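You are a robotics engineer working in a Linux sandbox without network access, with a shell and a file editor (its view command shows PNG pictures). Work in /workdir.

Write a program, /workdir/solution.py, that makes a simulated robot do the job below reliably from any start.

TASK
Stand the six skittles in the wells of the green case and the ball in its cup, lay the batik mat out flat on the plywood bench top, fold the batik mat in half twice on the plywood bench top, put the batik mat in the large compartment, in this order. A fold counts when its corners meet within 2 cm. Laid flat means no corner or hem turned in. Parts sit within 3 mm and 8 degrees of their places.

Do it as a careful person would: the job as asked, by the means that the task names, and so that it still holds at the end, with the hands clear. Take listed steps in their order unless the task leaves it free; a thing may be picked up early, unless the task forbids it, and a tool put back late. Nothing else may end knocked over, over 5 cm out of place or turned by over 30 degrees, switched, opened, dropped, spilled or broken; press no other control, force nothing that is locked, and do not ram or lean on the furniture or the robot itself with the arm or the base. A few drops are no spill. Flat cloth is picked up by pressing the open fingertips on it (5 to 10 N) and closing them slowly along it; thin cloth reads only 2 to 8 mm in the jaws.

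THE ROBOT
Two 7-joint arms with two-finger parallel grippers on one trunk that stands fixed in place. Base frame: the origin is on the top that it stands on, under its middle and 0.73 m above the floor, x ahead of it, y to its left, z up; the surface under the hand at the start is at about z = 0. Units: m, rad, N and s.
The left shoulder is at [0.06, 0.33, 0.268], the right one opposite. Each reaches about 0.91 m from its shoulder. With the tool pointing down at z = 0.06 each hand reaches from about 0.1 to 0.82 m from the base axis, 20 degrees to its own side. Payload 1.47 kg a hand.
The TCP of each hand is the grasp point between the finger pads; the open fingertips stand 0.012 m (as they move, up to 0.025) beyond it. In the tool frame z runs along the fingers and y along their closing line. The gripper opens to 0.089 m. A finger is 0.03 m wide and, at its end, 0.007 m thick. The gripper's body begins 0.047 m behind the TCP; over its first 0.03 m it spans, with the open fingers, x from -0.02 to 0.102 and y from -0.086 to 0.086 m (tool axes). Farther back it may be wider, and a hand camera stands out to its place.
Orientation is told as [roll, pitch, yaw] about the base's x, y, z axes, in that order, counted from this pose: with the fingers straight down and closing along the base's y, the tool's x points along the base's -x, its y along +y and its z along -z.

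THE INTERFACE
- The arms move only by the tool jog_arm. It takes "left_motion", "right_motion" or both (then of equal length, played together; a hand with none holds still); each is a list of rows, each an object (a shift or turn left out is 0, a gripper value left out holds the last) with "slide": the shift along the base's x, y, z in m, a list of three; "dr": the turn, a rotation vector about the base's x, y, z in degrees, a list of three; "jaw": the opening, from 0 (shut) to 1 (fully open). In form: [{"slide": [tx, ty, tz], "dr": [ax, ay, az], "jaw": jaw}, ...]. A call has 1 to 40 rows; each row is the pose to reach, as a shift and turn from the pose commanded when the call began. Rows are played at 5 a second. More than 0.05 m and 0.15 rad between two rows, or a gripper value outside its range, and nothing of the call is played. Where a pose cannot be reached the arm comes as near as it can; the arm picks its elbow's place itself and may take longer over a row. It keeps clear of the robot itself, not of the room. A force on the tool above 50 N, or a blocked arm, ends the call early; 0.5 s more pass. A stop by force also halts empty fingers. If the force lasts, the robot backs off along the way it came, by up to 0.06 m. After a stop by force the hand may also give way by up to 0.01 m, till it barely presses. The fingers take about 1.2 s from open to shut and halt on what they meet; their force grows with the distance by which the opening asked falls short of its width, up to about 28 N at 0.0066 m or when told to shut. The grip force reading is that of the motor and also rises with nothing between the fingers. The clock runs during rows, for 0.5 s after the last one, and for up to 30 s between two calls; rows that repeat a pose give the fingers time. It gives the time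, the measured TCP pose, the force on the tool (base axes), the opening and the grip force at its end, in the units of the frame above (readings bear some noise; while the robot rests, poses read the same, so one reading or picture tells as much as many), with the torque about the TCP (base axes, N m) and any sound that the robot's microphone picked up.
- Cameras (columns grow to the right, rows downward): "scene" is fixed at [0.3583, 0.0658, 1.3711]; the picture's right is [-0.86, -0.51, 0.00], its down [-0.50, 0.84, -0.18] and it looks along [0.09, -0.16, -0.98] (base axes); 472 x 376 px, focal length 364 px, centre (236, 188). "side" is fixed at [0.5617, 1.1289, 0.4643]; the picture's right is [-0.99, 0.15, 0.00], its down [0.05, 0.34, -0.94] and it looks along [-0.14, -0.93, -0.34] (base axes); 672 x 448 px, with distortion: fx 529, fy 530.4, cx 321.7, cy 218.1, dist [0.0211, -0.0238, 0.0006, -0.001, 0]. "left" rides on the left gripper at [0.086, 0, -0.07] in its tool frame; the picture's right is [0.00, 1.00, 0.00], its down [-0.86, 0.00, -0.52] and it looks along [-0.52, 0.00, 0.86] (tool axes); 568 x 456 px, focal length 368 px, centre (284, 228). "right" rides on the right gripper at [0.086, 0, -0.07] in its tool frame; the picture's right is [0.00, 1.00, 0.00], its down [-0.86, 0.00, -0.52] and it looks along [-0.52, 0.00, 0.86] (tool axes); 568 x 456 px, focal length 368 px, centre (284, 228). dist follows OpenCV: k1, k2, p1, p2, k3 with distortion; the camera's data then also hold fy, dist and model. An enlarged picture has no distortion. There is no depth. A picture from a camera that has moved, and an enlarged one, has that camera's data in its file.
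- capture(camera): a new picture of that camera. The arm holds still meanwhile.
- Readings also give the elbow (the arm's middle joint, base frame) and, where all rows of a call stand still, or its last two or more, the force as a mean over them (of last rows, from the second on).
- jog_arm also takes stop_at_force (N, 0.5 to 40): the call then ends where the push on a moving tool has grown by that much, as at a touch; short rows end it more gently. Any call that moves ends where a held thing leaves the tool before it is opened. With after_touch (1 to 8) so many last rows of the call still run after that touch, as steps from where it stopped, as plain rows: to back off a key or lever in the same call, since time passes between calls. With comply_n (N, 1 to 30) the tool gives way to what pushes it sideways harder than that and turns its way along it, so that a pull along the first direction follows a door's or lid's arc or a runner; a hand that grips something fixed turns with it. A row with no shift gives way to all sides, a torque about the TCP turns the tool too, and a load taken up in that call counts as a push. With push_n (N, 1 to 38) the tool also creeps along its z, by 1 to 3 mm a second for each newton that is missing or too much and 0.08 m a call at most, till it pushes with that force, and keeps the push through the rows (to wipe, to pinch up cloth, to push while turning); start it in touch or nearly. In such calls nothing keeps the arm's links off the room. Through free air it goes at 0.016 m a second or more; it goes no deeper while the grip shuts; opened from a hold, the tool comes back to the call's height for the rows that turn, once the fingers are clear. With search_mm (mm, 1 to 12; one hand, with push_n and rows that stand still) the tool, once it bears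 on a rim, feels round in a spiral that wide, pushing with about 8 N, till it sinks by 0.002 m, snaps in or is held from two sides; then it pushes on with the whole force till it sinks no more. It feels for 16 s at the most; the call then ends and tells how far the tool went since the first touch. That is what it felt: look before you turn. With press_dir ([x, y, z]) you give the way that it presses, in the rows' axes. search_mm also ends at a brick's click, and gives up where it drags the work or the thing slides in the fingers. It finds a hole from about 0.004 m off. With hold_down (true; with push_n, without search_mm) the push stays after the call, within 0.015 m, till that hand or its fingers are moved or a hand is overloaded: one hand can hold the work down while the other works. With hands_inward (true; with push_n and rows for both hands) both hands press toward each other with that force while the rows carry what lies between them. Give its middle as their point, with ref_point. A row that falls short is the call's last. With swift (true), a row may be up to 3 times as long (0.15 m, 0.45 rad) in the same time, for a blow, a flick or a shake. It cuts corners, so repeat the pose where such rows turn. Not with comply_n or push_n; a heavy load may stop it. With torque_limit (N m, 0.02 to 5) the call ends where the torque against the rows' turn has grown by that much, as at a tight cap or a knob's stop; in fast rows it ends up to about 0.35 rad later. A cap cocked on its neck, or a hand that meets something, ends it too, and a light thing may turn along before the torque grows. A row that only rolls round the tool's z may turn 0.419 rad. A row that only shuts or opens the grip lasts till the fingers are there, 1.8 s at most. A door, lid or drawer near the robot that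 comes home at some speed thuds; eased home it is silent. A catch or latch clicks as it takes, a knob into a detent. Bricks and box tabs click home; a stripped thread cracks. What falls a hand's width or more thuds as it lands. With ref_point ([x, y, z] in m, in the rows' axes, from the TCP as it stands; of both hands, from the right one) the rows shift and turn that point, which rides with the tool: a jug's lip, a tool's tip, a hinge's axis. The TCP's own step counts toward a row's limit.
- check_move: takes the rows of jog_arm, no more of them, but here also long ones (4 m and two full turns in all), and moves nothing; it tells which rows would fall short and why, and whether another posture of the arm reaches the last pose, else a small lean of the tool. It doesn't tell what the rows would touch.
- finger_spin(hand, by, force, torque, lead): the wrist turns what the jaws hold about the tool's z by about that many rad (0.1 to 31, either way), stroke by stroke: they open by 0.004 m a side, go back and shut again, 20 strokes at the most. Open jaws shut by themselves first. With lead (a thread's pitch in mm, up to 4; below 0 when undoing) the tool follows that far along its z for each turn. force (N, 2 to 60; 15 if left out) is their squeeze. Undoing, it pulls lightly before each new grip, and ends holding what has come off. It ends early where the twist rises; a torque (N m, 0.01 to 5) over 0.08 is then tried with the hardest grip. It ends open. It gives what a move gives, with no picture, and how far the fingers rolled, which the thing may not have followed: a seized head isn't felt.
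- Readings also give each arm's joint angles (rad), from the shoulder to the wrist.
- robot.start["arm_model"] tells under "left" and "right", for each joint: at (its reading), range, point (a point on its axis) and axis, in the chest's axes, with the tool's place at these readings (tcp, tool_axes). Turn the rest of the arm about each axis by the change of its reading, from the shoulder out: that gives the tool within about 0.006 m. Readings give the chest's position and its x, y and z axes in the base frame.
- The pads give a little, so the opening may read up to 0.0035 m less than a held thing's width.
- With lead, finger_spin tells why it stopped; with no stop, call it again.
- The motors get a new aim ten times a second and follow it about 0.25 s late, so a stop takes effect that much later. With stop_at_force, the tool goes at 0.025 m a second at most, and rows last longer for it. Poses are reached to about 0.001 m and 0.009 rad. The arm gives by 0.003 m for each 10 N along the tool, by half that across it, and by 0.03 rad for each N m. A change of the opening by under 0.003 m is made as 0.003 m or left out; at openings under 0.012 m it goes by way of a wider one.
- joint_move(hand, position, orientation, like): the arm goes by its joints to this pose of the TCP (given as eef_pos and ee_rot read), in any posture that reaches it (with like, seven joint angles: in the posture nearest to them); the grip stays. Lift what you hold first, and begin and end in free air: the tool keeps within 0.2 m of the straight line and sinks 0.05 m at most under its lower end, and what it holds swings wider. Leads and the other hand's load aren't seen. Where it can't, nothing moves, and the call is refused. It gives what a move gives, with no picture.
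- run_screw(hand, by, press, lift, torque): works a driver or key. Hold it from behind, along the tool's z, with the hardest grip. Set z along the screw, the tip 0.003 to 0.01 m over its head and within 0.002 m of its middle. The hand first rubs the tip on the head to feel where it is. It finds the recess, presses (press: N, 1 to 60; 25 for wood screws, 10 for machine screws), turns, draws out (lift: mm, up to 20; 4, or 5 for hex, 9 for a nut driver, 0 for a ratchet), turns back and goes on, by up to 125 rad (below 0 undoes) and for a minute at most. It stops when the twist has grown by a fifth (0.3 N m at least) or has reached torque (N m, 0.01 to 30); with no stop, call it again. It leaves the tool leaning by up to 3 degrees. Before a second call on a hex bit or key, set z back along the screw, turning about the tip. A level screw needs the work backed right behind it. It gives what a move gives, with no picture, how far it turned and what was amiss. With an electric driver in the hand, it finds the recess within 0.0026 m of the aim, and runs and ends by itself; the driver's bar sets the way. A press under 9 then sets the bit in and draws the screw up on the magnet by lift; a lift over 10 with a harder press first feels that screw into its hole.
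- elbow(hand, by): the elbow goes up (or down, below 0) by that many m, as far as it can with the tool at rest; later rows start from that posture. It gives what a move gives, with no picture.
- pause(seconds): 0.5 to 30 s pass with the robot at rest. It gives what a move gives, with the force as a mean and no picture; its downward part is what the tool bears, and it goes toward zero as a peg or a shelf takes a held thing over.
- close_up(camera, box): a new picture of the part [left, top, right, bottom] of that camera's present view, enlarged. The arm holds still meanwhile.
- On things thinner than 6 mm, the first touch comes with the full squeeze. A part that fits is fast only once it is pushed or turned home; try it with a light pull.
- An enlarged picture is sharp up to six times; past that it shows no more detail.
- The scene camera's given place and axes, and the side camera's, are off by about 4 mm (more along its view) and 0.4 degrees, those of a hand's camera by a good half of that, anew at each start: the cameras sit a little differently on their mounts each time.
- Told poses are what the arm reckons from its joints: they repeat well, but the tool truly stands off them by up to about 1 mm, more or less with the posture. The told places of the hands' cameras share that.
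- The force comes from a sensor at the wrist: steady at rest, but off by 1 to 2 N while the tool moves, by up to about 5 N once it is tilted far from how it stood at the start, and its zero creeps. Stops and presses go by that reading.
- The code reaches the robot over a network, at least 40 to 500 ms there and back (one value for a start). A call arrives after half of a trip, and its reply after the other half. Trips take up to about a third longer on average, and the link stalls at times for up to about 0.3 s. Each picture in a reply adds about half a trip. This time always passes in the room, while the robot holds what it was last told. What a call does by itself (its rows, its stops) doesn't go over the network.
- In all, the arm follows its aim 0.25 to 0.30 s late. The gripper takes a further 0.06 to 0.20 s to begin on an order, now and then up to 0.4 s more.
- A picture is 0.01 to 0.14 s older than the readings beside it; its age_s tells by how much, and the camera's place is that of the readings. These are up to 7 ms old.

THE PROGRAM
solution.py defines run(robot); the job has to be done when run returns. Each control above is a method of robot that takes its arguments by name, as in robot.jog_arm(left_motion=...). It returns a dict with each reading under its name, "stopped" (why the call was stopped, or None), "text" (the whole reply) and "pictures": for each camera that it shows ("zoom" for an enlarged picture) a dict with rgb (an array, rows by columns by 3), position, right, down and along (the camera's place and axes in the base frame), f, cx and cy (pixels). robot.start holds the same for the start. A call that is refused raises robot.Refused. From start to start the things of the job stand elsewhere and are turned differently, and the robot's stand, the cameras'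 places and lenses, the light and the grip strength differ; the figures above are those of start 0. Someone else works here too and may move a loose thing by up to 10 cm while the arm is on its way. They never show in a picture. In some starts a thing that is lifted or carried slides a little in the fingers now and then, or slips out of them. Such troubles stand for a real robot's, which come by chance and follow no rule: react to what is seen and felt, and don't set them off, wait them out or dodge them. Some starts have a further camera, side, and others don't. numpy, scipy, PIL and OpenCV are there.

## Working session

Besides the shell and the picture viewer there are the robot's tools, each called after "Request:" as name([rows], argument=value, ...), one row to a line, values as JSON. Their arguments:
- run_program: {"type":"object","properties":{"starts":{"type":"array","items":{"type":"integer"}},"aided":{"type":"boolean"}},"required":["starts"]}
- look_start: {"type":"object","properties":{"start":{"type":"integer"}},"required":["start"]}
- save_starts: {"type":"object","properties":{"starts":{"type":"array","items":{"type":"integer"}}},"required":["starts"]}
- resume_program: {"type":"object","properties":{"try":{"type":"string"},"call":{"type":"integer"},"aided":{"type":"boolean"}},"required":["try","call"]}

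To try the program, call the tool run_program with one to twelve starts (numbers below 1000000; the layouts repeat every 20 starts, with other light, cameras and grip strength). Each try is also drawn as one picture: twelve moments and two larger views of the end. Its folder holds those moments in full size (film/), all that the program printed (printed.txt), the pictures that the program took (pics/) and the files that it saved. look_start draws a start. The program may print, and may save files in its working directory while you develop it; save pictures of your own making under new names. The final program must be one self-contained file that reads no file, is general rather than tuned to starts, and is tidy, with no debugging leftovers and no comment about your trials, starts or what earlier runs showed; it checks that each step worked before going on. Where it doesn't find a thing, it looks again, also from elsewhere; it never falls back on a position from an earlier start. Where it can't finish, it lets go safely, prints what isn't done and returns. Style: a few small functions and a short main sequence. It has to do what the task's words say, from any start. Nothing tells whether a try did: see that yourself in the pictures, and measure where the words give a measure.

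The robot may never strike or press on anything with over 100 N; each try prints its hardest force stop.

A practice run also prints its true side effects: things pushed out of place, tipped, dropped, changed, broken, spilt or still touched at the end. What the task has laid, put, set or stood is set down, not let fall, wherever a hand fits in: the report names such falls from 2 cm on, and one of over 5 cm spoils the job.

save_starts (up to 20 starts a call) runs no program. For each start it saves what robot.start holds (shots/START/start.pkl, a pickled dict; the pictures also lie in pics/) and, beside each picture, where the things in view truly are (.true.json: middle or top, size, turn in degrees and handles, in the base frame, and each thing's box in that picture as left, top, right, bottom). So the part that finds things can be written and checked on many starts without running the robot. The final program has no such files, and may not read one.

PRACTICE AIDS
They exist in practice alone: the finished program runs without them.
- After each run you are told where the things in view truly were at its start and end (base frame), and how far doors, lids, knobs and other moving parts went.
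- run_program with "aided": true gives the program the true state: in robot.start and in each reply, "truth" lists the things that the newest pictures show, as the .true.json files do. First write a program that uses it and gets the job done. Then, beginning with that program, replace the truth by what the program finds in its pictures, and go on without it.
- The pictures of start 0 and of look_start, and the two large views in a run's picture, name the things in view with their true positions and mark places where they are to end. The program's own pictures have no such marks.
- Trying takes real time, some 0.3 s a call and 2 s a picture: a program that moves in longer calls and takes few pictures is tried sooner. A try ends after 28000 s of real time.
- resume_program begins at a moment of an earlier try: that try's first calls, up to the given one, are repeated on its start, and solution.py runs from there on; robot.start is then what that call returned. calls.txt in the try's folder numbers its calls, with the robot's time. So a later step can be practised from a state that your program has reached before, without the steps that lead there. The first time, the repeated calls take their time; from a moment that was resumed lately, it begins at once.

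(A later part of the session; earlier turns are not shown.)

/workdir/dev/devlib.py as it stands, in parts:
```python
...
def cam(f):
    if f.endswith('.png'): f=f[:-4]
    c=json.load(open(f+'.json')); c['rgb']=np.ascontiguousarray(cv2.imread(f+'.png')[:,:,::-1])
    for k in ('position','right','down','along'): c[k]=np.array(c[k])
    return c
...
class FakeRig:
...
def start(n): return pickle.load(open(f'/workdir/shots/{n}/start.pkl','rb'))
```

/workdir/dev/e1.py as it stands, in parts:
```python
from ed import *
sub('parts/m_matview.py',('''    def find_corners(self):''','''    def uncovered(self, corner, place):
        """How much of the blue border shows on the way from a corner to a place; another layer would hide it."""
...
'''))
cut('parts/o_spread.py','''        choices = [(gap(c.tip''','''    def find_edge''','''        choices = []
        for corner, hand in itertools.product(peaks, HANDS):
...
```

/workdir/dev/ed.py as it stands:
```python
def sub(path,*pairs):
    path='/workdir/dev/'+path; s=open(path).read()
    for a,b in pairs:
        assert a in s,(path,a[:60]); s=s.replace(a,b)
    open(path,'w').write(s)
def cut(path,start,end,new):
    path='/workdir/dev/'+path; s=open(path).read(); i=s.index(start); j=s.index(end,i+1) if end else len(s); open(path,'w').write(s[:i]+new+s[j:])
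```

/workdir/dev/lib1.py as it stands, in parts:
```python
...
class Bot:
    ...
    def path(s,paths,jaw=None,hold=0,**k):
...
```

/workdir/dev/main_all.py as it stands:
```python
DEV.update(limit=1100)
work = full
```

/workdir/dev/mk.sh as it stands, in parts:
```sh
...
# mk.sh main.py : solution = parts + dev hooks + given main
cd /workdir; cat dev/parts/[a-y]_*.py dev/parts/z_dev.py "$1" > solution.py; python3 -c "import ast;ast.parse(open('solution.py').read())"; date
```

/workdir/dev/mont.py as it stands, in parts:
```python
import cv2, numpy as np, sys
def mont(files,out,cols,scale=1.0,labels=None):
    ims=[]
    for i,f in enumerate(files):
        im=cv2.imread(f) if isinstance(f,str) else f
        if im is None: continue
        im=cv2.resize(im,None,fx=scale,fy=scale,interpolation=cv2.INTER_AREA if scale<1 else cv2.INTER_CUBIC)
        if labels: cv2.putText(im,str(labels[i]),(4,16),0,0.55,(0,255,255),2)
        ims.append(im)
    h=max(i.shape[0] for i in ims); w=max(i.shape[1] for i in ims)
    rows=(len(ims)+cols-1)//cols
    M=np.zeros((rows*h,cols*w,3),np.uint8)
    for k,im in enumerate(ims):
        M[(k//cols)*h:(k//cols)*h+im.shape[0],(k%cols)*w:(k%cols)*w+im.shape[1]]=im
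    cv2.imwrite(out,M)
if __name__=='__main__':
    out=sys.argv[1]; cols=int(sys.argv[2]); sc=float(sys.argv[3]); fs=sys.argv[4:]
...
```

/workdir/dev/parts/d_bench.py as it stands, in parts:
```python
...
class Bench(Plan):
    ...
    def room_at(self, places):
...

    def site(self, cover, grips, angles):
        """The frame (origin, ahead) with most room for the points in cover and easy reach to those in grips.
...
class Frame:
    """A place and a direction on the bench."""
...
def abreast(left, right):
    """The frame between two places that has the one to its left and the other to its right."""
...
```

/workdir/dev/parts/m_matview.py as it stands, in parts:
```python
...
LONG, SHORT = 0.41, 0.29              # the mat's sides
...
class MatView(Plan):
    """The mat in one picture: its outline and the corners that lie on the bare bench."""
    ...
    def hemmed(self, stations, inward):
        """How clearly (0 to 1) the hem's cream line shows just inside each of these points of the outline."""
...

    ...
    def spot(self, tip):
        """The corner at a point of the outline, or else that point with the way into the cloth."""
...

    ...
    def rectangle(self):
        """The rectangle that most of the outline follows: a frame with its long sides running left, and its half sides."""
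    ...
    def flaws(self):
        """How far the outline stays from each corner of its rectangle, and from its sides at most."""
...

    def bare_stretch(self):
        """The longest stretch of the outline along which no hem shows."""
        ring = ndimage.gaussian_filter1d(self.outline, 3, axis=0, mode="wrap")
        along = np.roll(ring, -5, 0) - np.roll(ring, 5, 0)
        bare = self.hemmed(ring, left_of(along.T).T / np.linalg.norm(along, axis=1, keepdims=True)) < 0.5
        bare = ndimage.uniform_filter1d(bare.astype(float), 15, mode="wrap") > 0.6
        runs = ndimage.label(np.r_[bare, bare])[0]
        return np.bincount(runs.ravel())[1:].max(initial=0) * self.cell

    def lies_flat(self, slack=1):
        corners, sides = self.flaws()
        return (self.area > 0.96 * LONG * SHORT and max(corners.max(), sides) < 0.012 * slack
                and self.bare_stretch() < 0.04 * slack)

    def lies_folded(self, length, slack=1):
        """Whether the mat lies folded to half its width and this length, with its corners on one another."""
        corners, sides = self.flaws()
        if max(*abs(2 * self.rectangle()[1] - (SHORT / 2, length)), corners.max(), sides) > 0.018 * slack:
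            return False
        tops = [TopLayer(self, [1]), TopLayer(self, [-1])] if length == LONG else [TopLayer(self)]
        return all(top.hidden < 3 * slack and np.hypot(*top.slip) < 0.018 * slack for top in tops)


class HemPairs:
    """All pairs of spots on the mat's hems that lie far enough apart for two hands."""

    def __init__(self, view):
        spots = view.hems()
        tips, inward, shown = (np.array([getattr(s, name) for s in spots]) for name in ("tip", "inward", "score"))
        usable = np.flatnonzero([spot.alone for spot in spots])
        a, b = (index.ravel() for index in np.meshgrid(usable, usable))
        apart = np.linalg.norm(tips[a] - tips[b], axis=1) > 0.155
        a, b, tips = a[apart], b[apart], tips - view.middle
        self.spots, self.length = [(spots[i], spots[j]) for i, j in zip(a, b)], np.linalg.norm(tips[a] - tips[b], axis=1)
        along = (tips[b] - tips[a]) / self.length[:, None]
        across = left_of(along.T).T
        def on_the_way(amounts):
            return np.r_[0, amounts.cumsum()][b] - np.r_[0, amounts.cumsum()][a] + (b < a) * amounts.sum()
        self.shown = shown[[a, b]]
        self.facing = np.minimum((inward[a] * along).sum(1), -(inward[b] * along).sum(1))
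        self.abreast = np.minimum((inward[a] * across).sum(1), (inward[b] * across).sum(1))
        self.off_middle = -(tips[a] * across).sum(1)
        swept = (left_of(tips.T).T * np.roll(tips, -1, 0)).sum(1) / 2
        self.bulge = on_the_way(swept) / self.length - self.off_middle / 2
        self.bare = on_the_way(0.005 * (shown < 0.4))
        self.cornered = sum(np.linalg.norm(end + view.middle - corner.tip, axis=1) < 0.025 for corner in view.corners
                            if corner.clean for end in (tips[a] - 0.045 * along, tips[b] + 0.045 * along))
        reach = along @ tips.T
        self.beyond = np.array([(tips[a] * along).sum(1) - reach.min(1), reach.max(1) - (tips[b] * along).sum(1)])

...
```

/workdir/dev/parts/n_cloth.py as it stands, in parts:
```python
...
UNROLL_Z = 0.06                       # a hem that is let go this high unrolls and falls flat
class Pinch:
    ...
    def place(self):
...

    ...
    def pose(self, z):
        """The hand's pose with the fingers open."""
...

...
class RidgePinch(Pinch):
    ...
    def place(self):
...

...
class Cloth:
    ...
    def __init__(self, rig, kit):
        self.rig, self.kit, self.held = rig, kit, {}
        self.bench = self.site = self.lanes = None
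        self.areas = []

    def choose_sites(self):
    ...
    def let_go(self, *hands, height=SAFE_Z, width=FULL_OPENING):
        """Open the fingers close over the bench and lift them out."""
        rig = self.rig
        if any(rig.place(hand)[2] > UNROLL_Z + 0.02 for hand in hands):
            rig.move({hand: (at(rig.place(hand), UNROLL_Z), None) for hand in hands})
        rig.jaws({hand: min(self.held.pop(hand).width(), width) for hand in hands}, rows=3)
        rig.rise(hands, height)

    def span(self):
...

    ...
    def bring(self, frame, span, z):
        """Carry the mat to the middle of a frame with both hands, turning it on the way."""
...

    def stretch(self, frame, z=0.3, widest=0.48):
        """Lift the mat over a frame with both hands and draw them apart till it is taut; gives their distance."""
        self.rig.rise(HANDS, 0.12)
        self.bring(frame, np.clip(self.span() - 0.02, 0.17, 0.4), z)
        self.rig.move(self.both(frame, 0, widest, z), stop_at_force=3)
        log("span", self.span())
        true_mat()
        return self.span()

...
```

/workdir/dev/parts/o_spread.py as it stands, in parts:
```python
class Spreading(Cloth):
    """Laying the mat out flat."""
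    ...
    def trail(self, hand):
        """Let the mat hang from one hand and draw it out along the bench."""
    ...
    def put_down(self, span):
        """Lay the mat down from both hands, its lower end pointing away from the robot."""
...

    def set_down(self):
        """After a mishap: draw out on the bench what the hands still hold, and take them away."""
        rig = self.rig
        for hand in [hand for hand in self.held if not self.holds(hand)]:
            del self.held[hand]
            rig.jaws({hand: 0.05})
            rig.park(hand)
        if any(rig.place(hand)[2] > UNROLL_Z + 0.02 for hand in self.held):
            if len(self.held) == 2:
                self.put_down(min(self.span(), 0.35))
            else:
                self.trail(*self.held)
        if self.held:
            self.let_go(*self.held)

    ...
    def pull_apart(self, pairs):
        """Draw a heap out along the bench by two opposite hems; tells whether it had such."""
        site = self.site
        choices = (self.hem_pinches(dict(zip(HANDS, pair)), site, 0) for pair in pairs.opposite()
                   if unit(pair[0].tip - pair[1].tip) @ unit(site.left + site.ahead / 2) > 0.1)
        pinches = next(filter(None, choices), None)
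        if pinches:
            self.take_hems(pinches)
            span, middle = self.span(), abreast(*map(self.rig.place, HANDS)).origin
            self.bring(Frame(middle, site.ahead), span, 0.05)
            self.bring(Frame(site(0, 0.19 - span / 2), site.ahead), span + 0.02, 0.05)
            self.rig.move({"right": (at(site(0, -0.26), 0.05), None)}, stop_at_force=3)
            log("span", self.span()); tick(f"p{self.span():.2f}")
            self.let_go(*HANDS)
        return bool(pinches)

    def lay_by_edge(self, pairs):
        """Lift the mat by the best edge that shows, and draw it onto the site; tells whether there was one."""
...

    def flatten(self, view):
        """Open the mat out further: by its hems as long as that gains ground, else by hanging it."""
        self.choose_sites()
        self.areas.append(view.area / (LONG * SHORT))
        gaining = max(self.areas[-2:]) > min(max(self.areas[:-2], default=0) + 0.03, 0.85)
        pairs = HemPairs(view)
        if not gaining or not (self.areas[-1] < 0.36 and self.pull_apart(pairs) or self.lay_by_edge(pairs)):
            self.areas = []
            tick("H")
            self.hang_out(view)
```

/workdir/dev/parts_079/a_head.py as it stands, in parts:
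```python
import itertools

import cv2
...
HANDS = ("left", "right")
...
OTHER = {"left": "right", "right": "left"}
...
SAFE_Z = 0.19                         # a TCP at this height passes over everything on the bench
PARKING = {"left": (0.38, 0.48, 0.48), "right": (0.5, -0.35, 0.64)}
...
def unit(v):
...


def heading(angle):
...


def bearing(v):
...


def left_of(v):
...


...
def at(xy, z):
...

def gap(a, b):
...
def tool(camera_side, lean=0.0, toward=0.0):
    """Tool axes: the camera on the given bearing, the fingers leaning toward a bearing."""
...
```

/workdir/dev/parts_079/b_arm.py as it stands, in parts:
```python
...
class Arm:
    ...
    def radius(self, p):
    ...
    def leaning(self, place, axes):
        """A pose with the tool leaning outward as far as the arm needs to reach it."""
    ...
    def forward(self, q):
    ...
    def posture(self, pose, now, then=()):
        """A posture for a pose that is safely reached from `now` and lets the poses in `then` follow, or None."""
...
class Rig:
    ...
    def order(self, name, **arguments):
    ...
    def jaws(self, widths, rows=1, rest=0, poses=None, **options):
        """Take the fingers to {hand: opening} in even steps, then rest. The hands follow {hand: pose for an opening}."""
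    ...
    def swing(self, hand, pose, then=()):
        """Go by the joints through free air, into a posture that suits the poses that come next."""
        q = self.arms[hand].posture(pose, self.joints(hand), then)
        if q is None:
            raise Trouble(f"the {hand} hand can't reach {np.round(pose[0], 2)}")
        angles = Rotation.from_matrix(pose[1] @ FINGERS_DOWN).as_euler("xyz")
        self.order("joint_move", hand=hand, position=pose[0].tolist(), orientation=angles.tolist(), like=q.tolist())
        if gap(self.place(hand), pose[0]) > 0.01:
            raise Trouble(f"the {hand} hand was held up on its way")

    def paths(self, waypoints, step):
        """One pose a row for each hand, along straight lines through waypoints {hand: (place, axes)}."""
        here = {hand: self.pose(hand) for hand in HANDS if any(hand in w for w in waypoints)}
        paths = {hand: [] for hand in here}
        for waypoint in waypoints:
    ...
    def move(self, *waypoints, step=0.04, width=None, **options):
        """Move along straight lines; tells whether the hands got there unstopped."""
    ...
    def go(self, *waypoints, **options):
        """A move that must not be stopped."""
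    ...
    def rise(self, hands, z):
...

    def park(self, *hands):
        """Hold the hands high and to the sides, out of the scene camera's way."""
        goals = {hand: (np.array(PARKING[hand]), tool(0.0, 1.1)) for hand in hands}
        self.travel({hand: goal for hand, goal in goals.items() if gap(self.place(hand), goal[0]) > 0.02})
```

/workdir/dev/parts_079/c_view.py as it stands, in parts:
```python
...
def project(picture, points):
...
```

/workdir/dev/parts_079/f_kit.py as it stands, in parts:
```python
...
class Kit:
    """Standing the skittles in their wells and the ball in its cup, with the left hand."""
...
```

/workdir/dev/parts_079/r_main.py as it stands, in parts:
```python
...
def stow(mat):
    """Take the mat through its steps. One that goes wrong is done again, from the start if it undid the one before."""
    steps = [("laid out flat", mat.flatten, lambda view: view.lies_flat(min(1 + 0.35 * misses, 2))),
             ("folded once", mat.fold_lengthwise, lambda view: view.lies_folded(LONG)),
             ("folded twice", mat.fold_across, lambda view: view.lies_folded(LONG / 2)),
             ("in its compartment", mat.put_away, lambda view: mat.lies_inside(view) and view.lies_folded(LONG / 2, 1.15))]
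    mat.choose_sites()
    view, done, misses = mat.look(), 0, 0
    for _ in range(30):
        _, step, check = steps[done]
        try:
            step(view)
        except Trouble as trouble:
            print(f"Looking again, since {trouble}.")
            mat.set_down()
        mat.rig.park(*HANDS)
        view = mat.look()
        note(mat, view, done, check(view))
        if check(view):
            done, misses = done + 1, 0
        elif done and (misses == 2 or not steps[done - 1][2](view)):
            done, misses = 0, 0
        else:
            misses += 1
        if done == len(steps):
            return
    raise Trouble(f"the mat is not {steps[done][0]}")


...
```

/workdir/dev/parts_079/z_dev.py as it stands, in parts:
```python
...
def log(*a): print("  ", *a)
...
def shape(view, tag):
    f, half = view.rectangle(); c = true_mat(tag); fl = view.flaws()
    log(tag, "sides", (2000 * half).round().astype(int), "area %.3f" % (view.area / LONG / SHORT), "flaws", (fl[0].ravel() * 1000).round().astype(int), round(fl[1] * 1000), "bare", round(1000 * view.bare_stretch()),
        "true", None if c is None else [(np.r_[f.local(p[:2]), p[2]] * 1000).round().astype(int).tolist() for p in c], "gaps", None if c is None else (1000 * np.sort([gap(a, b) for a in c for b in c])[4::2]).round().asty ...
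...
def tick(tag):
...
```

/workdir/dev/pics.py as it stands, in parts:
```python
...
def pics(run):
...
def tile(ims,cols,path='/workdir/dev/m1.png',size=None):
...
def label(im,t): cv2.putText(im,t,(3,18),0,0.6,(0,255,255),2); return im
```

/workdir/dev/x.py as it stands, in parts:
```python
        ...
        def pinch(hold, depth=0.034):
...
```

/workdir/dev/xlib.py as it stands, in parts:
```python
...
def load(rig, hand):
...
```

```bash
cd /workdir; cat > dev/t45.py <<'E'
import sys,re,time; sys.path.insert(0,'/workdir/dev')
from pics import *
import devlib
G=devlib.__dict__; G['log']=lambda *a:None; G['tick']=lambda *a:None
class Got(Exception): pass
def segd(A,B):
    t=np.linspace(0,1,15)[:,None]
    a=np.vstack([A[i]+t*(A[i+1]-A[i]) for i in range(len(A)-1)]); b=np.vstack([B[i]+t*(B[i+1]-B[i]) for i in range(len(B)-1)])
    return np.linalg.norm(a[:,None]-b,axis=2).min()
for s in range(12):
    run=f'/workdir/runs/080_start{s}'
    f,l=[(f,l) for f,l in pics(run) if any(x.startswith('    area') for x in l)][0]
    p=cam(f); m=[x for x in l if 'MAT' in x]
    C=np.array(eval(re.search(r'\[\[.*?\]\]',m[0])[0])); v=MatView(p,C[:,:2].mean(0))
    st=start(s); rig=FakeRig(st); rig.picture=lambda c:rig.scene
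    kit=Kit(rig); t=[t for t in json.load(open(f"/workdir/shots/{s}/pics/000_scene.true.json"))['things'] if 'case' in t['name']][0]; kit.case=Frame(t['centre'][:2],heading(np.radians(t['yaw']))); mat=Spreading(rig,kit)
    def take(pinches,then=None): raise Got(pinches,then)
    mat.take=take; mat.hang_out=lambda v:take({})
    try: mat.flatten(v)
    except Got as g: P,then=g.args
    Q={}; Q0={}
    for h in HANDS:
        arm=rig.arms[h]; q0=arm.posture((np.array(PARKING[h]),tool(0,1.1)),np.array(st[h+'_joint angles'])); Q0[h]=q0
        Q[h]=arm.posture(P[h].pose(0.19),q0,then[h])
    def chain(h,q):
        tcp,rot,pts,ax=rig.arms[h].forward(q); return [pts[3],pts[4],tcp], tcp+0.1*rot[:,0]-0.07*rot[:,2]
    L,cl=chain('left',Q['left']); ds=[]; dev=[]
    a,b=rig.arms['right'].forward(Q0['right'])[0],rig.arms['right'].forward(Q['right'])[0]
    for t in np.linspace(0,1,15):
        R,cr=chain('right',Q0['right']+t*(Q['right']-Q0['right'])); ds.append(min(segd(L,R),9)); dev.append(np.linalg.norm(np.cross(R[2]-a,unit(b-a))))
    print(s,'REF' if s in (4,5,6,8,9) else '   ',[(P[h].place().round(3).tolist(),round(np.degrees(bearing(P[h].pose(0)[1][:,0])))) for h in HANDS],'gap %.3f'%gap(L[2],R[2]),'arms end %.3f min %.3f'%(ds[-1],min(ds)),'dev %.2f'%max(dev),'cams %.3f'%gap(cl,cr), 'elbow',R[0].round(2), 'q',Q['right'].round(1))
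E
python3 dev/t45.py
```

```text
0     [([0.368, 0.261], -42), ([0.235, 0.134], -63)] gap 0.184 arms end 0.182 min 0.155 dev 0.14 cams 0.220 elbow [-0.07 -0.16  0.48] q [-0.7 -0.8  1.6  1.9  0.8  1.3  1.7]
1     [([0.332, 0.294], 3), ([0.431, 0.13], 47)] gap 0.191 arms end 0.191 min 0.191 dev 0.11 cams 0.118 elbow [ 0.08 -0.12  0.47] q [-1.5 -0.7  2.1  1.5  0.6  1.3 -0.3]
2     [([0.386, 0.23], -15), ([0.285, 0.066], -43)] gap 0.193 arms end 0.193 min 0.183 dev 0.11 cams 0.242 elbow [-0.09 -0.14  0.45] q [-0.7 -1.   1.4  2.1  0.9  1.4  1.1]
3     [([0.4, 0.196], -32), ([0.269, 0.061], -50)] gap 0.188 arms end 0.187 min 0.164 dev 0.12 cams 0.221 elbow [-0.05 -0.21  0.52] q [-0.5 -0.6  1.4  2.2  0.6  1.2  1.5]
4 REF [([0.326, 0.26], 12), ([0.383, 0.137], 46)] gap 0.136 arms end 0.136 min 0.136 dev 0.11 cams 0.077 elbow [ 0.05 -0.13  0.48] q [-1.3 -0.7  2.   1.7  0.6  1.3 -0.3]
5 REF [([0.43, 0.177], -54), ([0.292, 0.087], -63)] gap 0.165 arms end 0.163 min 0.130 dev 0.12 cams 0.181 elbow [-0.06 -0.16  0.48] q [-0.7 -0.8  1.5  2.   0.8  1.3  1.6]
6 REF [([0.424, 0.324], -32), ([0.352, 0.178], -20)] gap 0.163 arms end 0.161 min 0.161 dev 0.13 cams 0.142 elbow [ 0.05 -0.12  0.48] q [-1.3 -0.7  2.   1.6  0.6  1.3  1. ]
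7     [([0.416, 0.186], -47), ([0.264, 0.098], -78)] gap 0.175 arms end 0.172 min 0.131 dev 0.14 cams 0.229 elbow [-0.01 -0.21  0.53] q [-0.6 -0.5  1.6  2.1  0.5  1.1  2.1]
8 REF [([0.428, 0.198], -13), ([0.366, 0.037], -32)] gap 0.172 arms end 0.172 min 0.172 dev 0.10 cams 0.205 elbow [ 0.   -0.17  0.51] q [-0.9 -0.6  1.6  2.   0.7  1.2  0.9]
9 REF [([0.428, 0.193], -38), ([0.303, 0.073], -39)] gap 0.173 arms end 0.172 min 0.153 dev 0.11 cams 0.175 elbow [-0.05 -0.16  0.48] q [-0.7 -0.8  1.5  2.   0.8  1.3  1.1]
10     [([0.453, 0.231], -31), ([0.387, 0.087], -51)] gap 0.159 arms end 0.159 min 0.159 dev 0.11 cams 0.193 elbow [ 0.03 -0.14  0.5 ] q [-1.2 -0.6  1.8  1.8  0.7  1.2  1.4]
11     [([0.452, 0.212], -33), ([0.372, 0.088], -10)] gap 0.148 arms end 0.147 min 0.147 dev 0.11 cams 0.108 elbow [ 0.02 -0.15  0.5 ] q [-1.1 -0.6  1.8  1.9  0.7  1.2  0.7]
```

```bash
cd /workdir; cat > dev/t46.py <<'E'
import sys,re; sys.path.insert(0,'/workdir/dev')
from pics import *
import devlib; devlib.__dict__['log']=lambda *a:None
ims=[]
for run in sys.argv[1:]:
    for f,l in pics('/workdir/runs/'+run):
        s=[x for x in l if x.startswith(('   spread','   step0'))]
        if not s or float(re.search(r'area (\S+)',s[0])[1])<0.955: continue
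        p=cam(f); m=[x for x in l if 'MAT' in x]; C=np.array(eval(re.search(r'\[\[.*?\]\]',m[0])[0])); v=MatView(p,C[:,:2].mean(0))
        if v.lies_flat(1): continue
        im=p['rgb'][:,:,::-1].copy()
        ring = ndimage.gaussian_filter1d(v.outline, 3, axis=0, mode="wrap"); along = np.roll(ring, -5, 0) - np.roll(ring, 5, 0); n=left_of(along.T).T / np.linalg.norm(along, axis=1, keepdims=True)
        bare = v.hemmed(ring, n) < 0.5
        for q in (ring-0.01*n)[bare]: cv2.circle(im,tuple(project(p,at(q,0)).astype(int).tolist()),1,(0,0,255),-1)
        ims.append(label(cv2.resize(im[:,40:432],None,fx=1.6,fy=1.6,interpolation=cv2.INTER_CUBIC),run[4:]+' bare %d z %s'%(1000*v.bare_stretch(),(C[:,2]*1000).round().astype(int))))
tile(ims,3)
E
python3 dev/t46.py 080_start2 080_start5 080_start7
```

```text
(no output)
```

View /workdir/dev/m1.png

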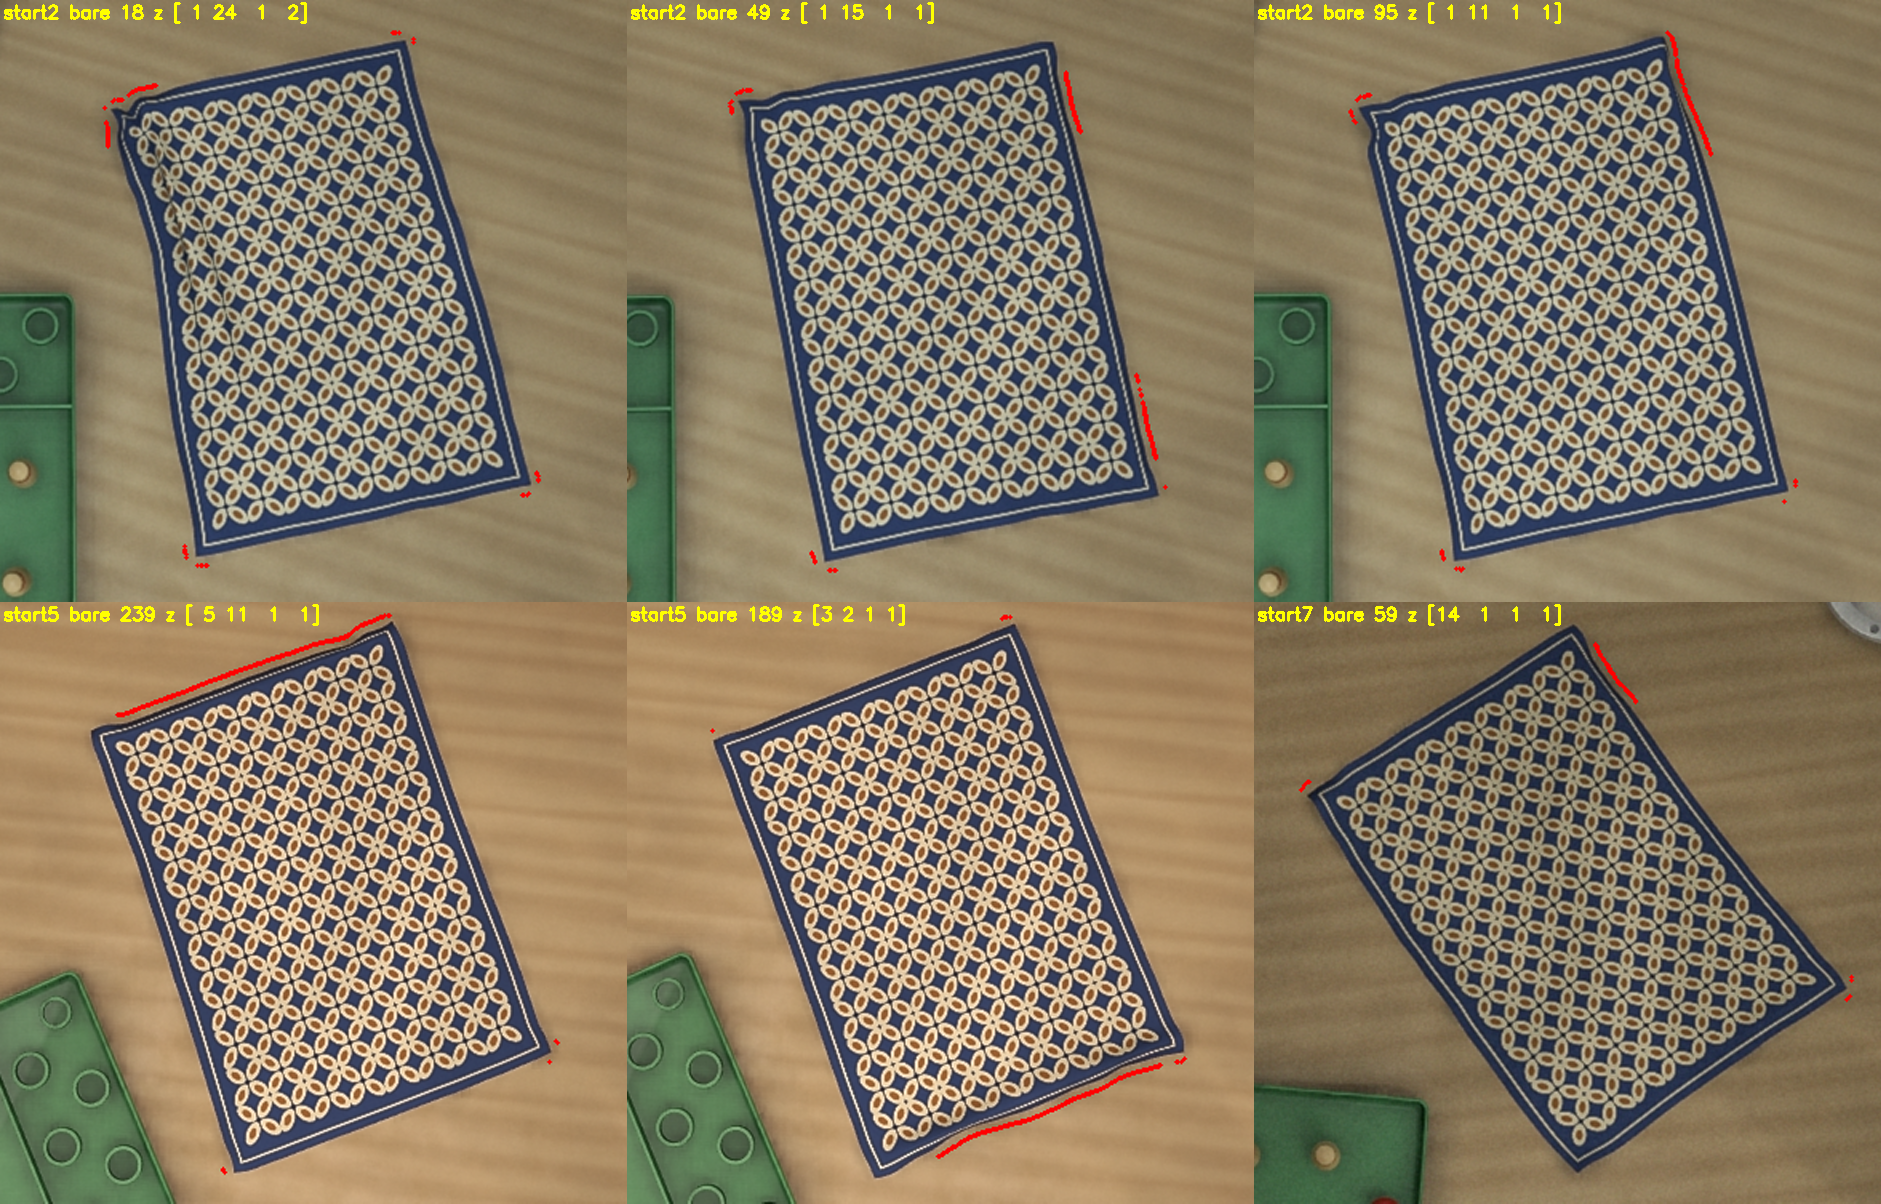

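```bash
cd /workdir; cp -r dev/parts dev/parts_080; cat dev/parts/p_fold.py dev/parts/q_pack.py; cat dev/ed.py; grep -n "travel(" dev/parts/*.py
```

```text
class Folding(Spreading):
    """Folding the flat mat."""

    def fold_lengthwise(self, view):
        """Lift the mat by its long middle line, so that the long edges meet, and draw it down again."""
        frame, (short, long) = self.sides(view)
        detour = 0.0035 * frame.ahead                 # the lower half takes the longer way round the crease
        self.take({hand: RidgePinch(End(frame(0, s * long), -s * frame.left, short), s, 0.024, offset=detour)
                   for hand, s in SIDE.items()})
        self.carry({hand: (at(self.rig.place(hand), 0.175), None) for hand in HANDS}, step=0.02)
        self.lay(self.site, self.span() - 0.002, 0.127, -1, -0.04, 0.036)
        self.let_go(*HANDS)

    def lift_end(self, pinch, ahead):
        """Pinch up an end of the folded mat, again and again till no layer stays behind on the bench."""
        rig = self.rig
        for _ in range(4):
            self.take({"right": pinch})
            end, start = pinch.spot, rig.place("right")[:2]
            self.carry({"right": (at(start + 0.07 * end.inward, 0.11), None)}, step=0.025)
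            view = MatView(rig.picture("right"), end.tip, 0.19)
            bared = [end.tip + a * end.inward + b * ahead for a in (0.005, 0.01, 0.015, 0.02) for b in np.arange(-0.02, 0.06, 0.01)]
            log("behind", view.outline is not None and np.nan_to_num(view.read(view.mask, bared)).mean()); true_mat("lifted")
            if view.outline is None or np.nan_to_num(view.read(view.mask, bared)).mean() < 0.15:
                return
            self.carry({"right": (at(start - 0.005 * end.inward, 0.047), None)}, step=0.025)
            self.let_go("right")
            pinch.depth += 0.002
        raise Trouble("the lower layer would not come along")

    def iron(self, hand, pinch):
        """Turn down a hem that stands up or lies rolled back."""
        rig, pinch = self.rig, self.easier(hand, pinch)
        place, axes = pinch.closing(0.012)
        rig.travel({hand: (at(place, 0.06), axes)}, {hand: [pinch.closing(width) for width in (0.012, FULL_OPENING)]}, 0.012)
        rig.move({hand: (place + 0.004 * UP, axes)}, stop_at_force=10)
        rig.jaws({hand: 0.012}, rest=4, push_n=7)
        rig.jaws({hand: FULL_OPENING}, 20, 2, {hand: pinch.closing}, push_n=7)
        rig.move({hand: (at(rig.place(hand), 0.06), None)})

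    def top_layer(self):
        self.rig.park(*HANDS)
        return TopLayer(self.look())

    def extent(self, frame, way, about):
        """How far to the left (1) or the right (-1) in a frame the mat ends on the bare bench, if that shows about there."""
        view = MatView(self.rig.close_up(frame.origin, 0.25), frame.origin)
        if view.outline is not None:
            across, along = (frame.local(view.outline) * way).T
            bare = abs(view.read(view.u, view.outline + 0.012 * way * frame.left)) < 0.2
            along = along[bare & (abs(across) < 0.055) & (abs(along - about) < 0.035)]
            if len(along) > 30:
                return np.median(along)

    def fold_across(self, view):
        """Turn one end of the folded mat over onto the other, and draw it on till the crease lies in the middle.

        The upper layer gains on the lower one round the crease, so the end where it is the shorter is taken."""
        frame, (short, long) = self.sides(view)
        top = max((TopLayer(view, [end]) for end in (-1, 1)), key=lambda top: top.slip[0])
        s = int(np.sign(frame.local(top.corner)[1]))
        pinch = StackPinch(End(frame(0, s * long), -s * frame.left, short), s, 0.036, offset=0.02 * frame.ahead)
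        self.lift_end(pinch, frame.ahead)
        end = End(pinch.spot.tip - 2 * s * long * frame.left, s * frame.left, short)
        def short_of(distance, z):
            place = end.tip + (pinch.depth + distance) * end.inward + pinch.offset + 0.002 * frame.ahead
            return {"right": (at(place, z), None)}
        self.carry(short_of(0.18, 0.17), step=0.025)
        middle = long - CREASE - (self.extent(frame, -s, long) or long)
        self.carry(short_of(0.11, 0.16), step=0.025)
        end, distance = self.look_from("right", end, MatView.match_end), 0.055
        self.carry(short_of(0.075, 0.115), step=0.02)
        for _ in range(6):
            self.carry(short_of(distance, 0.075), step=0.01)
            crease = self.extent(frame, s, middle + 0.015)
            spare = (distance - 0.015) / 1.7 if crease is None else crease - middle
            log("crease", s, distance, crease, spare)
            if spare < 0.0015 and distance < 0.03 or distance < 0.001:
                break
            distance = np.clip(distance - min(1.7 * spare, 0.025), 0, 0.028)
        self.let_go("right")
        self.iron_end(end, frame.ahead)

    def iron_end(self, end, ahead):
        """Iron the loose corners of the folded mat, and first the whole end if that lies turned back."""
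        top = self.top_layer()
        mark("r", top)
        lanes = [(-0.045, 0.115), (0.05, 0.115), (-0.045, 0.085)] if top.hidden > 2 else []
        for side, depth in [*lanes, (0.05, 0.085)]:
            self.iron("right", Ironing(Spot(end.tip + side * ahead, end.inward), 1, depth))
        self.iron("right", Sweep(Spot(end.tip + 0.055 * ahead, end.inward), 1, 0.09))


# ---------------------------------------------------------------- putting the mat away

TOUCH_N = 3                           # this light a touch draws the top layer along and leaves the rest
TRAIL = 0.14                          # the towed mat swings in behind the hand like a trailer of this length
PLATE = np.array([(a, b) for a in np.linspace(-0.175, 0.03, 8) for b in (-0.073, 0, 0.073)])


def tow(corners, angle, goal, loose):
    """Stations along the lines between the corners: the hand's x and y, the mat's heading and the hand's.

    The hand may twist the mat toward the goal's heading, but only toward the side of the loose hems (1 for left):
    the other way round, the top layer would fan out."""
    places = np.vstack([corners[0], *(np.linspace(a, b, 2 + int(gap(a, b) / 0.02))[1:] for a, b in zip(corners, corners[1:]))])
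    stations = []
    for place, step in zip(places[1:], np.diff(places, axis=0)):
        aim = bearing(step) + np.clip(wrap(goal - bearing(step)), -1.4, 1.4)
        twist = loose * np.clip(2 * loose * wrap(aim - angle), 0.04, 0.35)
        angle += step @ left_of(heading(angle)) / TRAIL + 5 * twist * np.hypot(*step)
        stations.append([*place, angle, angle + twist])
    return np.array(stations)


def footprints(stations):
    """The points that the folded mat covers at each station."""
    ahead = heading(stations[:, 2]).T[:, None]
    return stations[:, None, :2] + PLATE[:, :1] * ahead + PLATE[:, 1:] * ahead[..., ::-1] * (-1, 1)


class Packing(Folding):
    """Towing the folded mat over the case's wall into the compartment, since its layers would part if it hung."""

    def off_case(self, points):
        return (abs(self.kit.case.local(points)) - HALF_CASE).max(-1)

    def ways_in(self, start, angle, loose):
        """Paths from the start into the compartment, by one bend or two."""
        for way in (1, -1):
            goal = Frame(self.kit.case(*COMPARTMENT), way * self.kit.case.ahead)
            far = [[goal(-back, side)] for back in (0.12, 0.18, 0.24, 0.3) for side in np.arange(-0.24, 0.25, 0.06)]
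            for first, back, side in itertools.product([[], *far], (-0.03, 0.03, 0.09, 0.16), np.linspace(-0.04, 0.04, 5)):
                yield tow([start, *first, goal(-back, side), goal(0.079, 0)], angle, bearing(goal.ahead), loose)

    def cost(self, path):
        """How awkward a path is: by how askew the mat ends, by what it brushes, by backing and by the reach."""
        points, case = footprints(path), self.kit.case
        askew = abs(np.sin(path[-1, 2] - bearing(case.ahead)))
        parts = np.linalg.norm(case.local(points)[..., None, :] - np.vstack([WELLS, CUP]), axis=-1).min()
        astray = (self.bench.room_at(points) == 0) & (self.off_case(points) > 0.03)
        backing = np.maximum(-(np.diff(path[:, :2], axis=0) * heading(path[1:, 2]).T).sum(1), 0).sum()
        reach = self.rig.arms["left"].radius(path[:, :2]).max()
        return (8 * askew + 100 * max(0.04 - parts, 0) + 10 * max(0.055 - parts, 0) + 3 * astray.mean(1).max()
                + 30 * backing + 5 * max(reach - 0.7, 0) + 0.01 * len(path))

    def poses(self, pinch, path):
        """The hand's poses along a path: low over the bench, and from where it rises for the case's wall."""
        near = np.minimum.accumulate(self.off_case(footprints(path)).min(1))
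        heights = np.minimum(np.interp(near, (0.015, 0.045), (0.074, 0.04)),
                             np.interp(np.linalg.norm(path[:, :2] - path[-1, :2], axis=1), (0, 0.05, 0.08), (0.045, 0.062, 0.074)))
        poses = [self.rig.arms["left"].leaning(at(station, z), pinch.axes(-heading(station[3]))) for station, z in zip(path, heights)]
        low = max((near > 0.045).sum(), 1)
        return poses[:low], poses[low:]

    def plan(self, pinch, loose):
        """The hand's poses along the best way in that the arm can follow; this also settles the camera's side."""
        arm, heads, inward = self.rig.arms["left"], self.kit.tops(), pinch.spot.inward
        for path in sorted(self.ways_in(pinch.closing(0)[0][:2], bearing(-inward), loose), key=self.cost)[:120]:
            for pinch.camera in (-1, 1):
                transfer, entry = self.poses(pinch, path)
                if (all(hand_clearance(pose, 0.03, heads) > 0.01 for pose in entry)
                        and arm.posture(pinch.pose(SAFE_Z), self.rig.joints("left"), [pinch.pose(0.02), *transfer, *entry]) is not None):
                    log("plan", pinch.camera, round(self.cost(path), 2), path[len(transfer) - 1], np.degrees([bearing(-inward), path[len(transfer) - 1, 2], path[-1, 2]]), len(transfer), len(entry))
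                    return transfer, entry
        raise Trouble("there is no way to tow the mat into the case")

    def stroke(self, hand, place, shift):
        """Draw the upper layers along by a light touch of the shut fingertips."""
        rig, arm = self.rig, self.rig.arms[hand]
        poses = [arm.leaning(at(place, 0.1), tool(arm.outward(place) + side)) for side in (0, -0.8, 0.8, -1.6, 1.6)]
        poses = [(at(place, 0.003) - FINGERTIP * axes[:, 2], axes) for _, axes in poses]
        place, axes = max(poses, key=lambda pose: min(hand_clearance(pose, 0, self.kit.tops()), 0.025))
        rig.travel({hand: (at(place, 0.06), axes)}, {hand: [(place, axes)]}, 0.0)
        rig.move({hand: (place, axes)}, stop_at_force=2)
        rig.jaws({hand: 0.0}, rest=4, push_n=TOUCH_N, hold_down=True)
        rig.move({hand: (rig.place(hand) + at(shift, 0), None)}, step=0.003, push_n=TOUCH_N)
        rig.move({hand: (at(rig.place(hand), 0.06), None)})

    def align(self, hand, aim):
        """Stroke the top layer till its corner lies on those below, with the slip that is aimed at."""
        for _ in range(3):
            top = self.top_layer()
            mark("a", top)
            error = top.slip - aim
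            shift = np.clip(error, -0.003, 0.003) - error
            if top.hidden > 6 or not 0.004 < np.hypot(*shift) < 0.045:
                return
            self.stroke(hand, top.corner + (0.055, 0.04) @ top.axes, shift @ top.axes)

    def put_away(self, view):
        """Take the folded mat by its last crease and tow it into the compartment."""
        self.kit.survey()
        (frame, (short, long)), (along, across) = view.rectangle(), TopLayer(view).axes
        way = np.sign(along @ frame.left)
        pinch = CreasePinch(End(frame(0, way * long), -way * frame.left, short), 1, 0.036)
        transfer, entry = self.plan(pinch, -np.sign(across @ left_of(along)))
        self.take({"left": pinch}, {"left": [pinch.pose(0.02), *transfer, *entry]})
        self.carry(*({"left": pose} for pose in transfer))
        true_mat("staged")
        if not self.kit.unmoved():
            raise Trouble("the case has been moved")
        self.carry(*({"left": pose} for pose in entry))
        self.let_go("left", width=0.033)
        self.align("left", (0.003, 0))

    def lies_inside(self, view):
        return (abs(self.kit.case.local(view.outline) - COMPARTMENT) < HALF_COMPARTMENT + 0.002).all()
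def sub(path,*pairs):
    path='/workdir/dev/'+path; s=open(path).read()
    for a,b in pairs:
        assert a in s,(path,a[:60]); s=s.replace(a,b)
    open(path,'w').write(s)
def cut(path,start,end,new):
    path='/workdir/dev/'+path; s=open(path).read(); i=s.index(start); j=s.index(end,i+1) if end else len(s); open(path,'w').write(s[:i]+new+s[j:])
dev/parts/b_arm.py:246:    def travel(self, goals, then=None, width=None):
dev/parts/b_arm.py:258:        self.travel({hand: goal for hand, goal in goals.items() if gap(self.place(hand), goal[0]) > 0.02})
dev/parts/f_kit.py:76:            rig.travel({"left": (place, axes)})
dev/parts/f_kit.py:136:        rig.travel(self.pose(shape, foot, 0.115 - shape.grip, axes), {"left": [self.pose(shape, foot, FLOOR_Z, axes)["left"]]}, 0.07)
dev/parts/f_kit.py:172:            rig.travel(self.pose(shape, foot, FLOOR_Z + 0.012, axes))
dev/parts/n_cloth.py:179:        rig.travel({hand: pinch.pose(0.17) for hand, pinch in pinches.items()}, then, 0.04)
dev/parts/p_fold.py:37:        rig.travel({hand: (at(place, 0.06), axes)}, {hand: [pinch.closing(width) for width in (0.012, FULL_OPENING)]}, 0.012)
dev/parts/q_pack.py:83:        rig.travel({hand: (at(place, 0.06), axes)}, {hand: [(place, axes)]}, 0.0)
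```

```bash
cd /workdir; cat > dev/e5.py <<'E'
from ed import *
sub('parts/b_arm.py',
('''        self.order("joint_move", hand=hand, position=pose[0].tolist(), orientation=angles.tolist(), like=q.tolist())
''','''        try:
            self.order("joint_move", hand=hand, position=pose[0].tolist(), orientation=angles.tolist(), like=q.tolist())
        except Trouble:
            log("refused", hand, pose[0], self.place(OTHER[hand])); tick("R")
            if gap(self.place(hand), pose[0]) < 0.01:
                raise
            self.go({hand: pose})
'''))
cut('parts/b_arm.py','    def travel(','    def park(','''    def aside(self, hand, place):
        """That place, or one a little aside if the other hand is near: a move by the joints needs more room."""
        away = place - self.place(OTHER[hand])
        aside = place + at(max(0.23 - np.linalg.norm(away), 0) * unit(away[:2]), 0)
        return aside if self.arms[hand].radius(aside) > 0.26 else place

    def travel(self, goals, then=None, width=None):
        """Take empty hands over everything on the bench to {hand: (place, axes)}, ready for the poses in `then`."""
        self.rise(goals, SAFE_Z)
        if width is not None and len(goals) == 2:
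            self.jaws(dict.fromkeys(goals, width), 2)
        for hand, (place, axes) in goals.items():
            start, over = self.aside(hand, self.place(hand)), self.aside(hand, at(place, max(place[2], SAFE_Z)))
            if gap(start, self.place(hand)) > 0.01:
                self.move({hand: (start, None)})
            pose = self.arms[hand].leaning(over, axes) if place[2] < SAFE_Z else (over, axes)
            self.swing(hand, pose, [(place, axes), *(then or {}).get(hand, [])])
        if width is not None or any(place[2] < SAFE_Z for place, _ in goals.values()):
            self.go(goals, width=width)

''')
cut('parts/m_matview.py','    def bare_stretch(','    def lies_folded(','''    def lies_flat(self, slack=1):
        corners, sides = self.flaws()
        shortfall = ((SHORT, LONG) - 2 * self.rectangle()[1]).max()
        return self.area > 0.96 * LONG * SHORT and max(corners.max() / 0.009, sides / 0.012, shortfall / 0.011) < slack

''')
sub('parts/m_matview.py',
('''    """All pairs of spots on the mat's hems that lie far enough apart for two hands."""

    def __init__(self, view):''','''    """The pairs of spots on the mat's hems that lie far enough apart for two hands, but for those near the last two."""

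    def __init__(self, view, last):'''),
('''        apart = np.linalg.norm(tips[a] - tips[b], axis=1) > 0.155
''','''        fresh = np.array([all(gap(tip, place) > 0.06 for place in last) for tip in tips])
        apart = (np.linalg.norm(tips[a] - tips[b], axis=1) > 0.155) & (fresh[a] | fresh[b])
'''))
sub('parts/n_cloth.py',
('        self.areas = []\n','        self.areas, self.last_hold = [], []\n'),
('''        if any(rig.place(hand)[2] > UNROLL_Z + 0.02 for hand in hands):
            rig.move({hand: (at(rig.place(hand), UNROLL_Z), None) for hand in hands})
''','''        self.last_hold = [rig.place(hand)[:2] for hand in hands]
        if any(rig.place(hand)[2] > UNROLL_Z + 0.02 for hand in hands) and self.bench.room_at(self.last_hold).min() > 0.02:
            rig.move({hand: (at(rig.place(hand), UNROLL_Z), None) for hand in hands}, stop_at_force=10)
'''),
('''        rig = self.rig
        if then is None:''','''        rig, self.last_hold = self.rig, [pinch.spot.tip for pinch in pinches.values()]
        if then is None:'''),
('np.clip(self.span() - 0.02, 0.17, 0.4)','np.clip(self.span() - 0.02, 0.135, 0.4)'))
sub('parts/o_spread.py',
('''        if any(rig.place(hand)[2] > UNROLL_Z + 0.02 for hand in self.held):
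            if len(self.held) == 2:
                self.put_down(min(self.span(), 0.35))
            else:
                self.trail(*self.held)
''','''        if any(rig.place(hand)[2] > UNROLL_Z + 0.02 for hand in self.held):
            with contextlib.suppress(Trouble):
                if len(self.held) == 2:
                    self.put_down(np.clip(self.span() - 0.02, 0.135, 0.35))
                else:
                    self.trail(*self.held)
'''),
('''            span, middle = self.span(), abreast(*map(self.rig.place, HANDS)).origin
            self.bring(Frame(middle, site.ahead), span, 0.05)
            self.bring(Frame(site(0, 0.19 - span / 2), site.ahead), span + 0.02, 0.05)
''','''            self.bring(Frame(site(0, 0.19 - self.span() / 2), site.ahead), self.span(), 0.05)
'''),
('''        pairs = HemPairs(view)
        if not gaining or not (self.areas[-1] < 0.36 and self.pull_apart(pairs) or self.lay_by_edge(pairs)):
''','''        moves = [self.pull_apart] * (self.areas[-1] < 0.28) + [self.lay_by_edge] + [self.pull_apart] * (self.areas[-1] < 0.42)
        pairs = HemPairs(view, self.last_hold)
        if not (gaining and any(move(pairs) for move in moves)):
'''),
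('self.areas.append(view.area / (LONG * SHORT))','self.areas.append(float(view.area) / (LONG * SHORT))'),
('''    def flatten(self, view):''','''    def is_spread(self, view):
        """Whether the mat lies flat. A kinked corner passes more easily the longer it has defied being laid anew."""
        return view.lies_flat(min(1 + 0.25 * sum(area > 0.96 for area in self.areas), 2))

    def flatten(self, view):'''))
sub('parts/a_head.py',('import itertools\n','import contextlib\nimport itertools\n'))
sub('parts/r_main.py',('lambda view: view.lies_flat(min(1 + 0.35 * misses, 2))','mat.is_spread'),('range(30)','range(45)'),
('''            done, misses = 0, 0
''','''            done, misses, mat.areas = 0, 0, []
'''))
sub('parts/z_dev.py',(''', "bare", round(1000 * view.bare_stretch())''',''))
E
cd dev; python3 e5.py; cd ..; cat dev/main_all.py; sed -i 's/limit=1100/limit=950/' dev/main_all.py; dev/mk.sh dev/main_all.py; sed -i 's/^for run in sorted(glob.glob(f.\/workdir\/runs\/{sys/&/' dev/t44.py; python3 dev/t44.py 080
```

```text
DEV.update(limit=1100)
work = full
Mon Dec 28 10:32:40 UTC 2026
```

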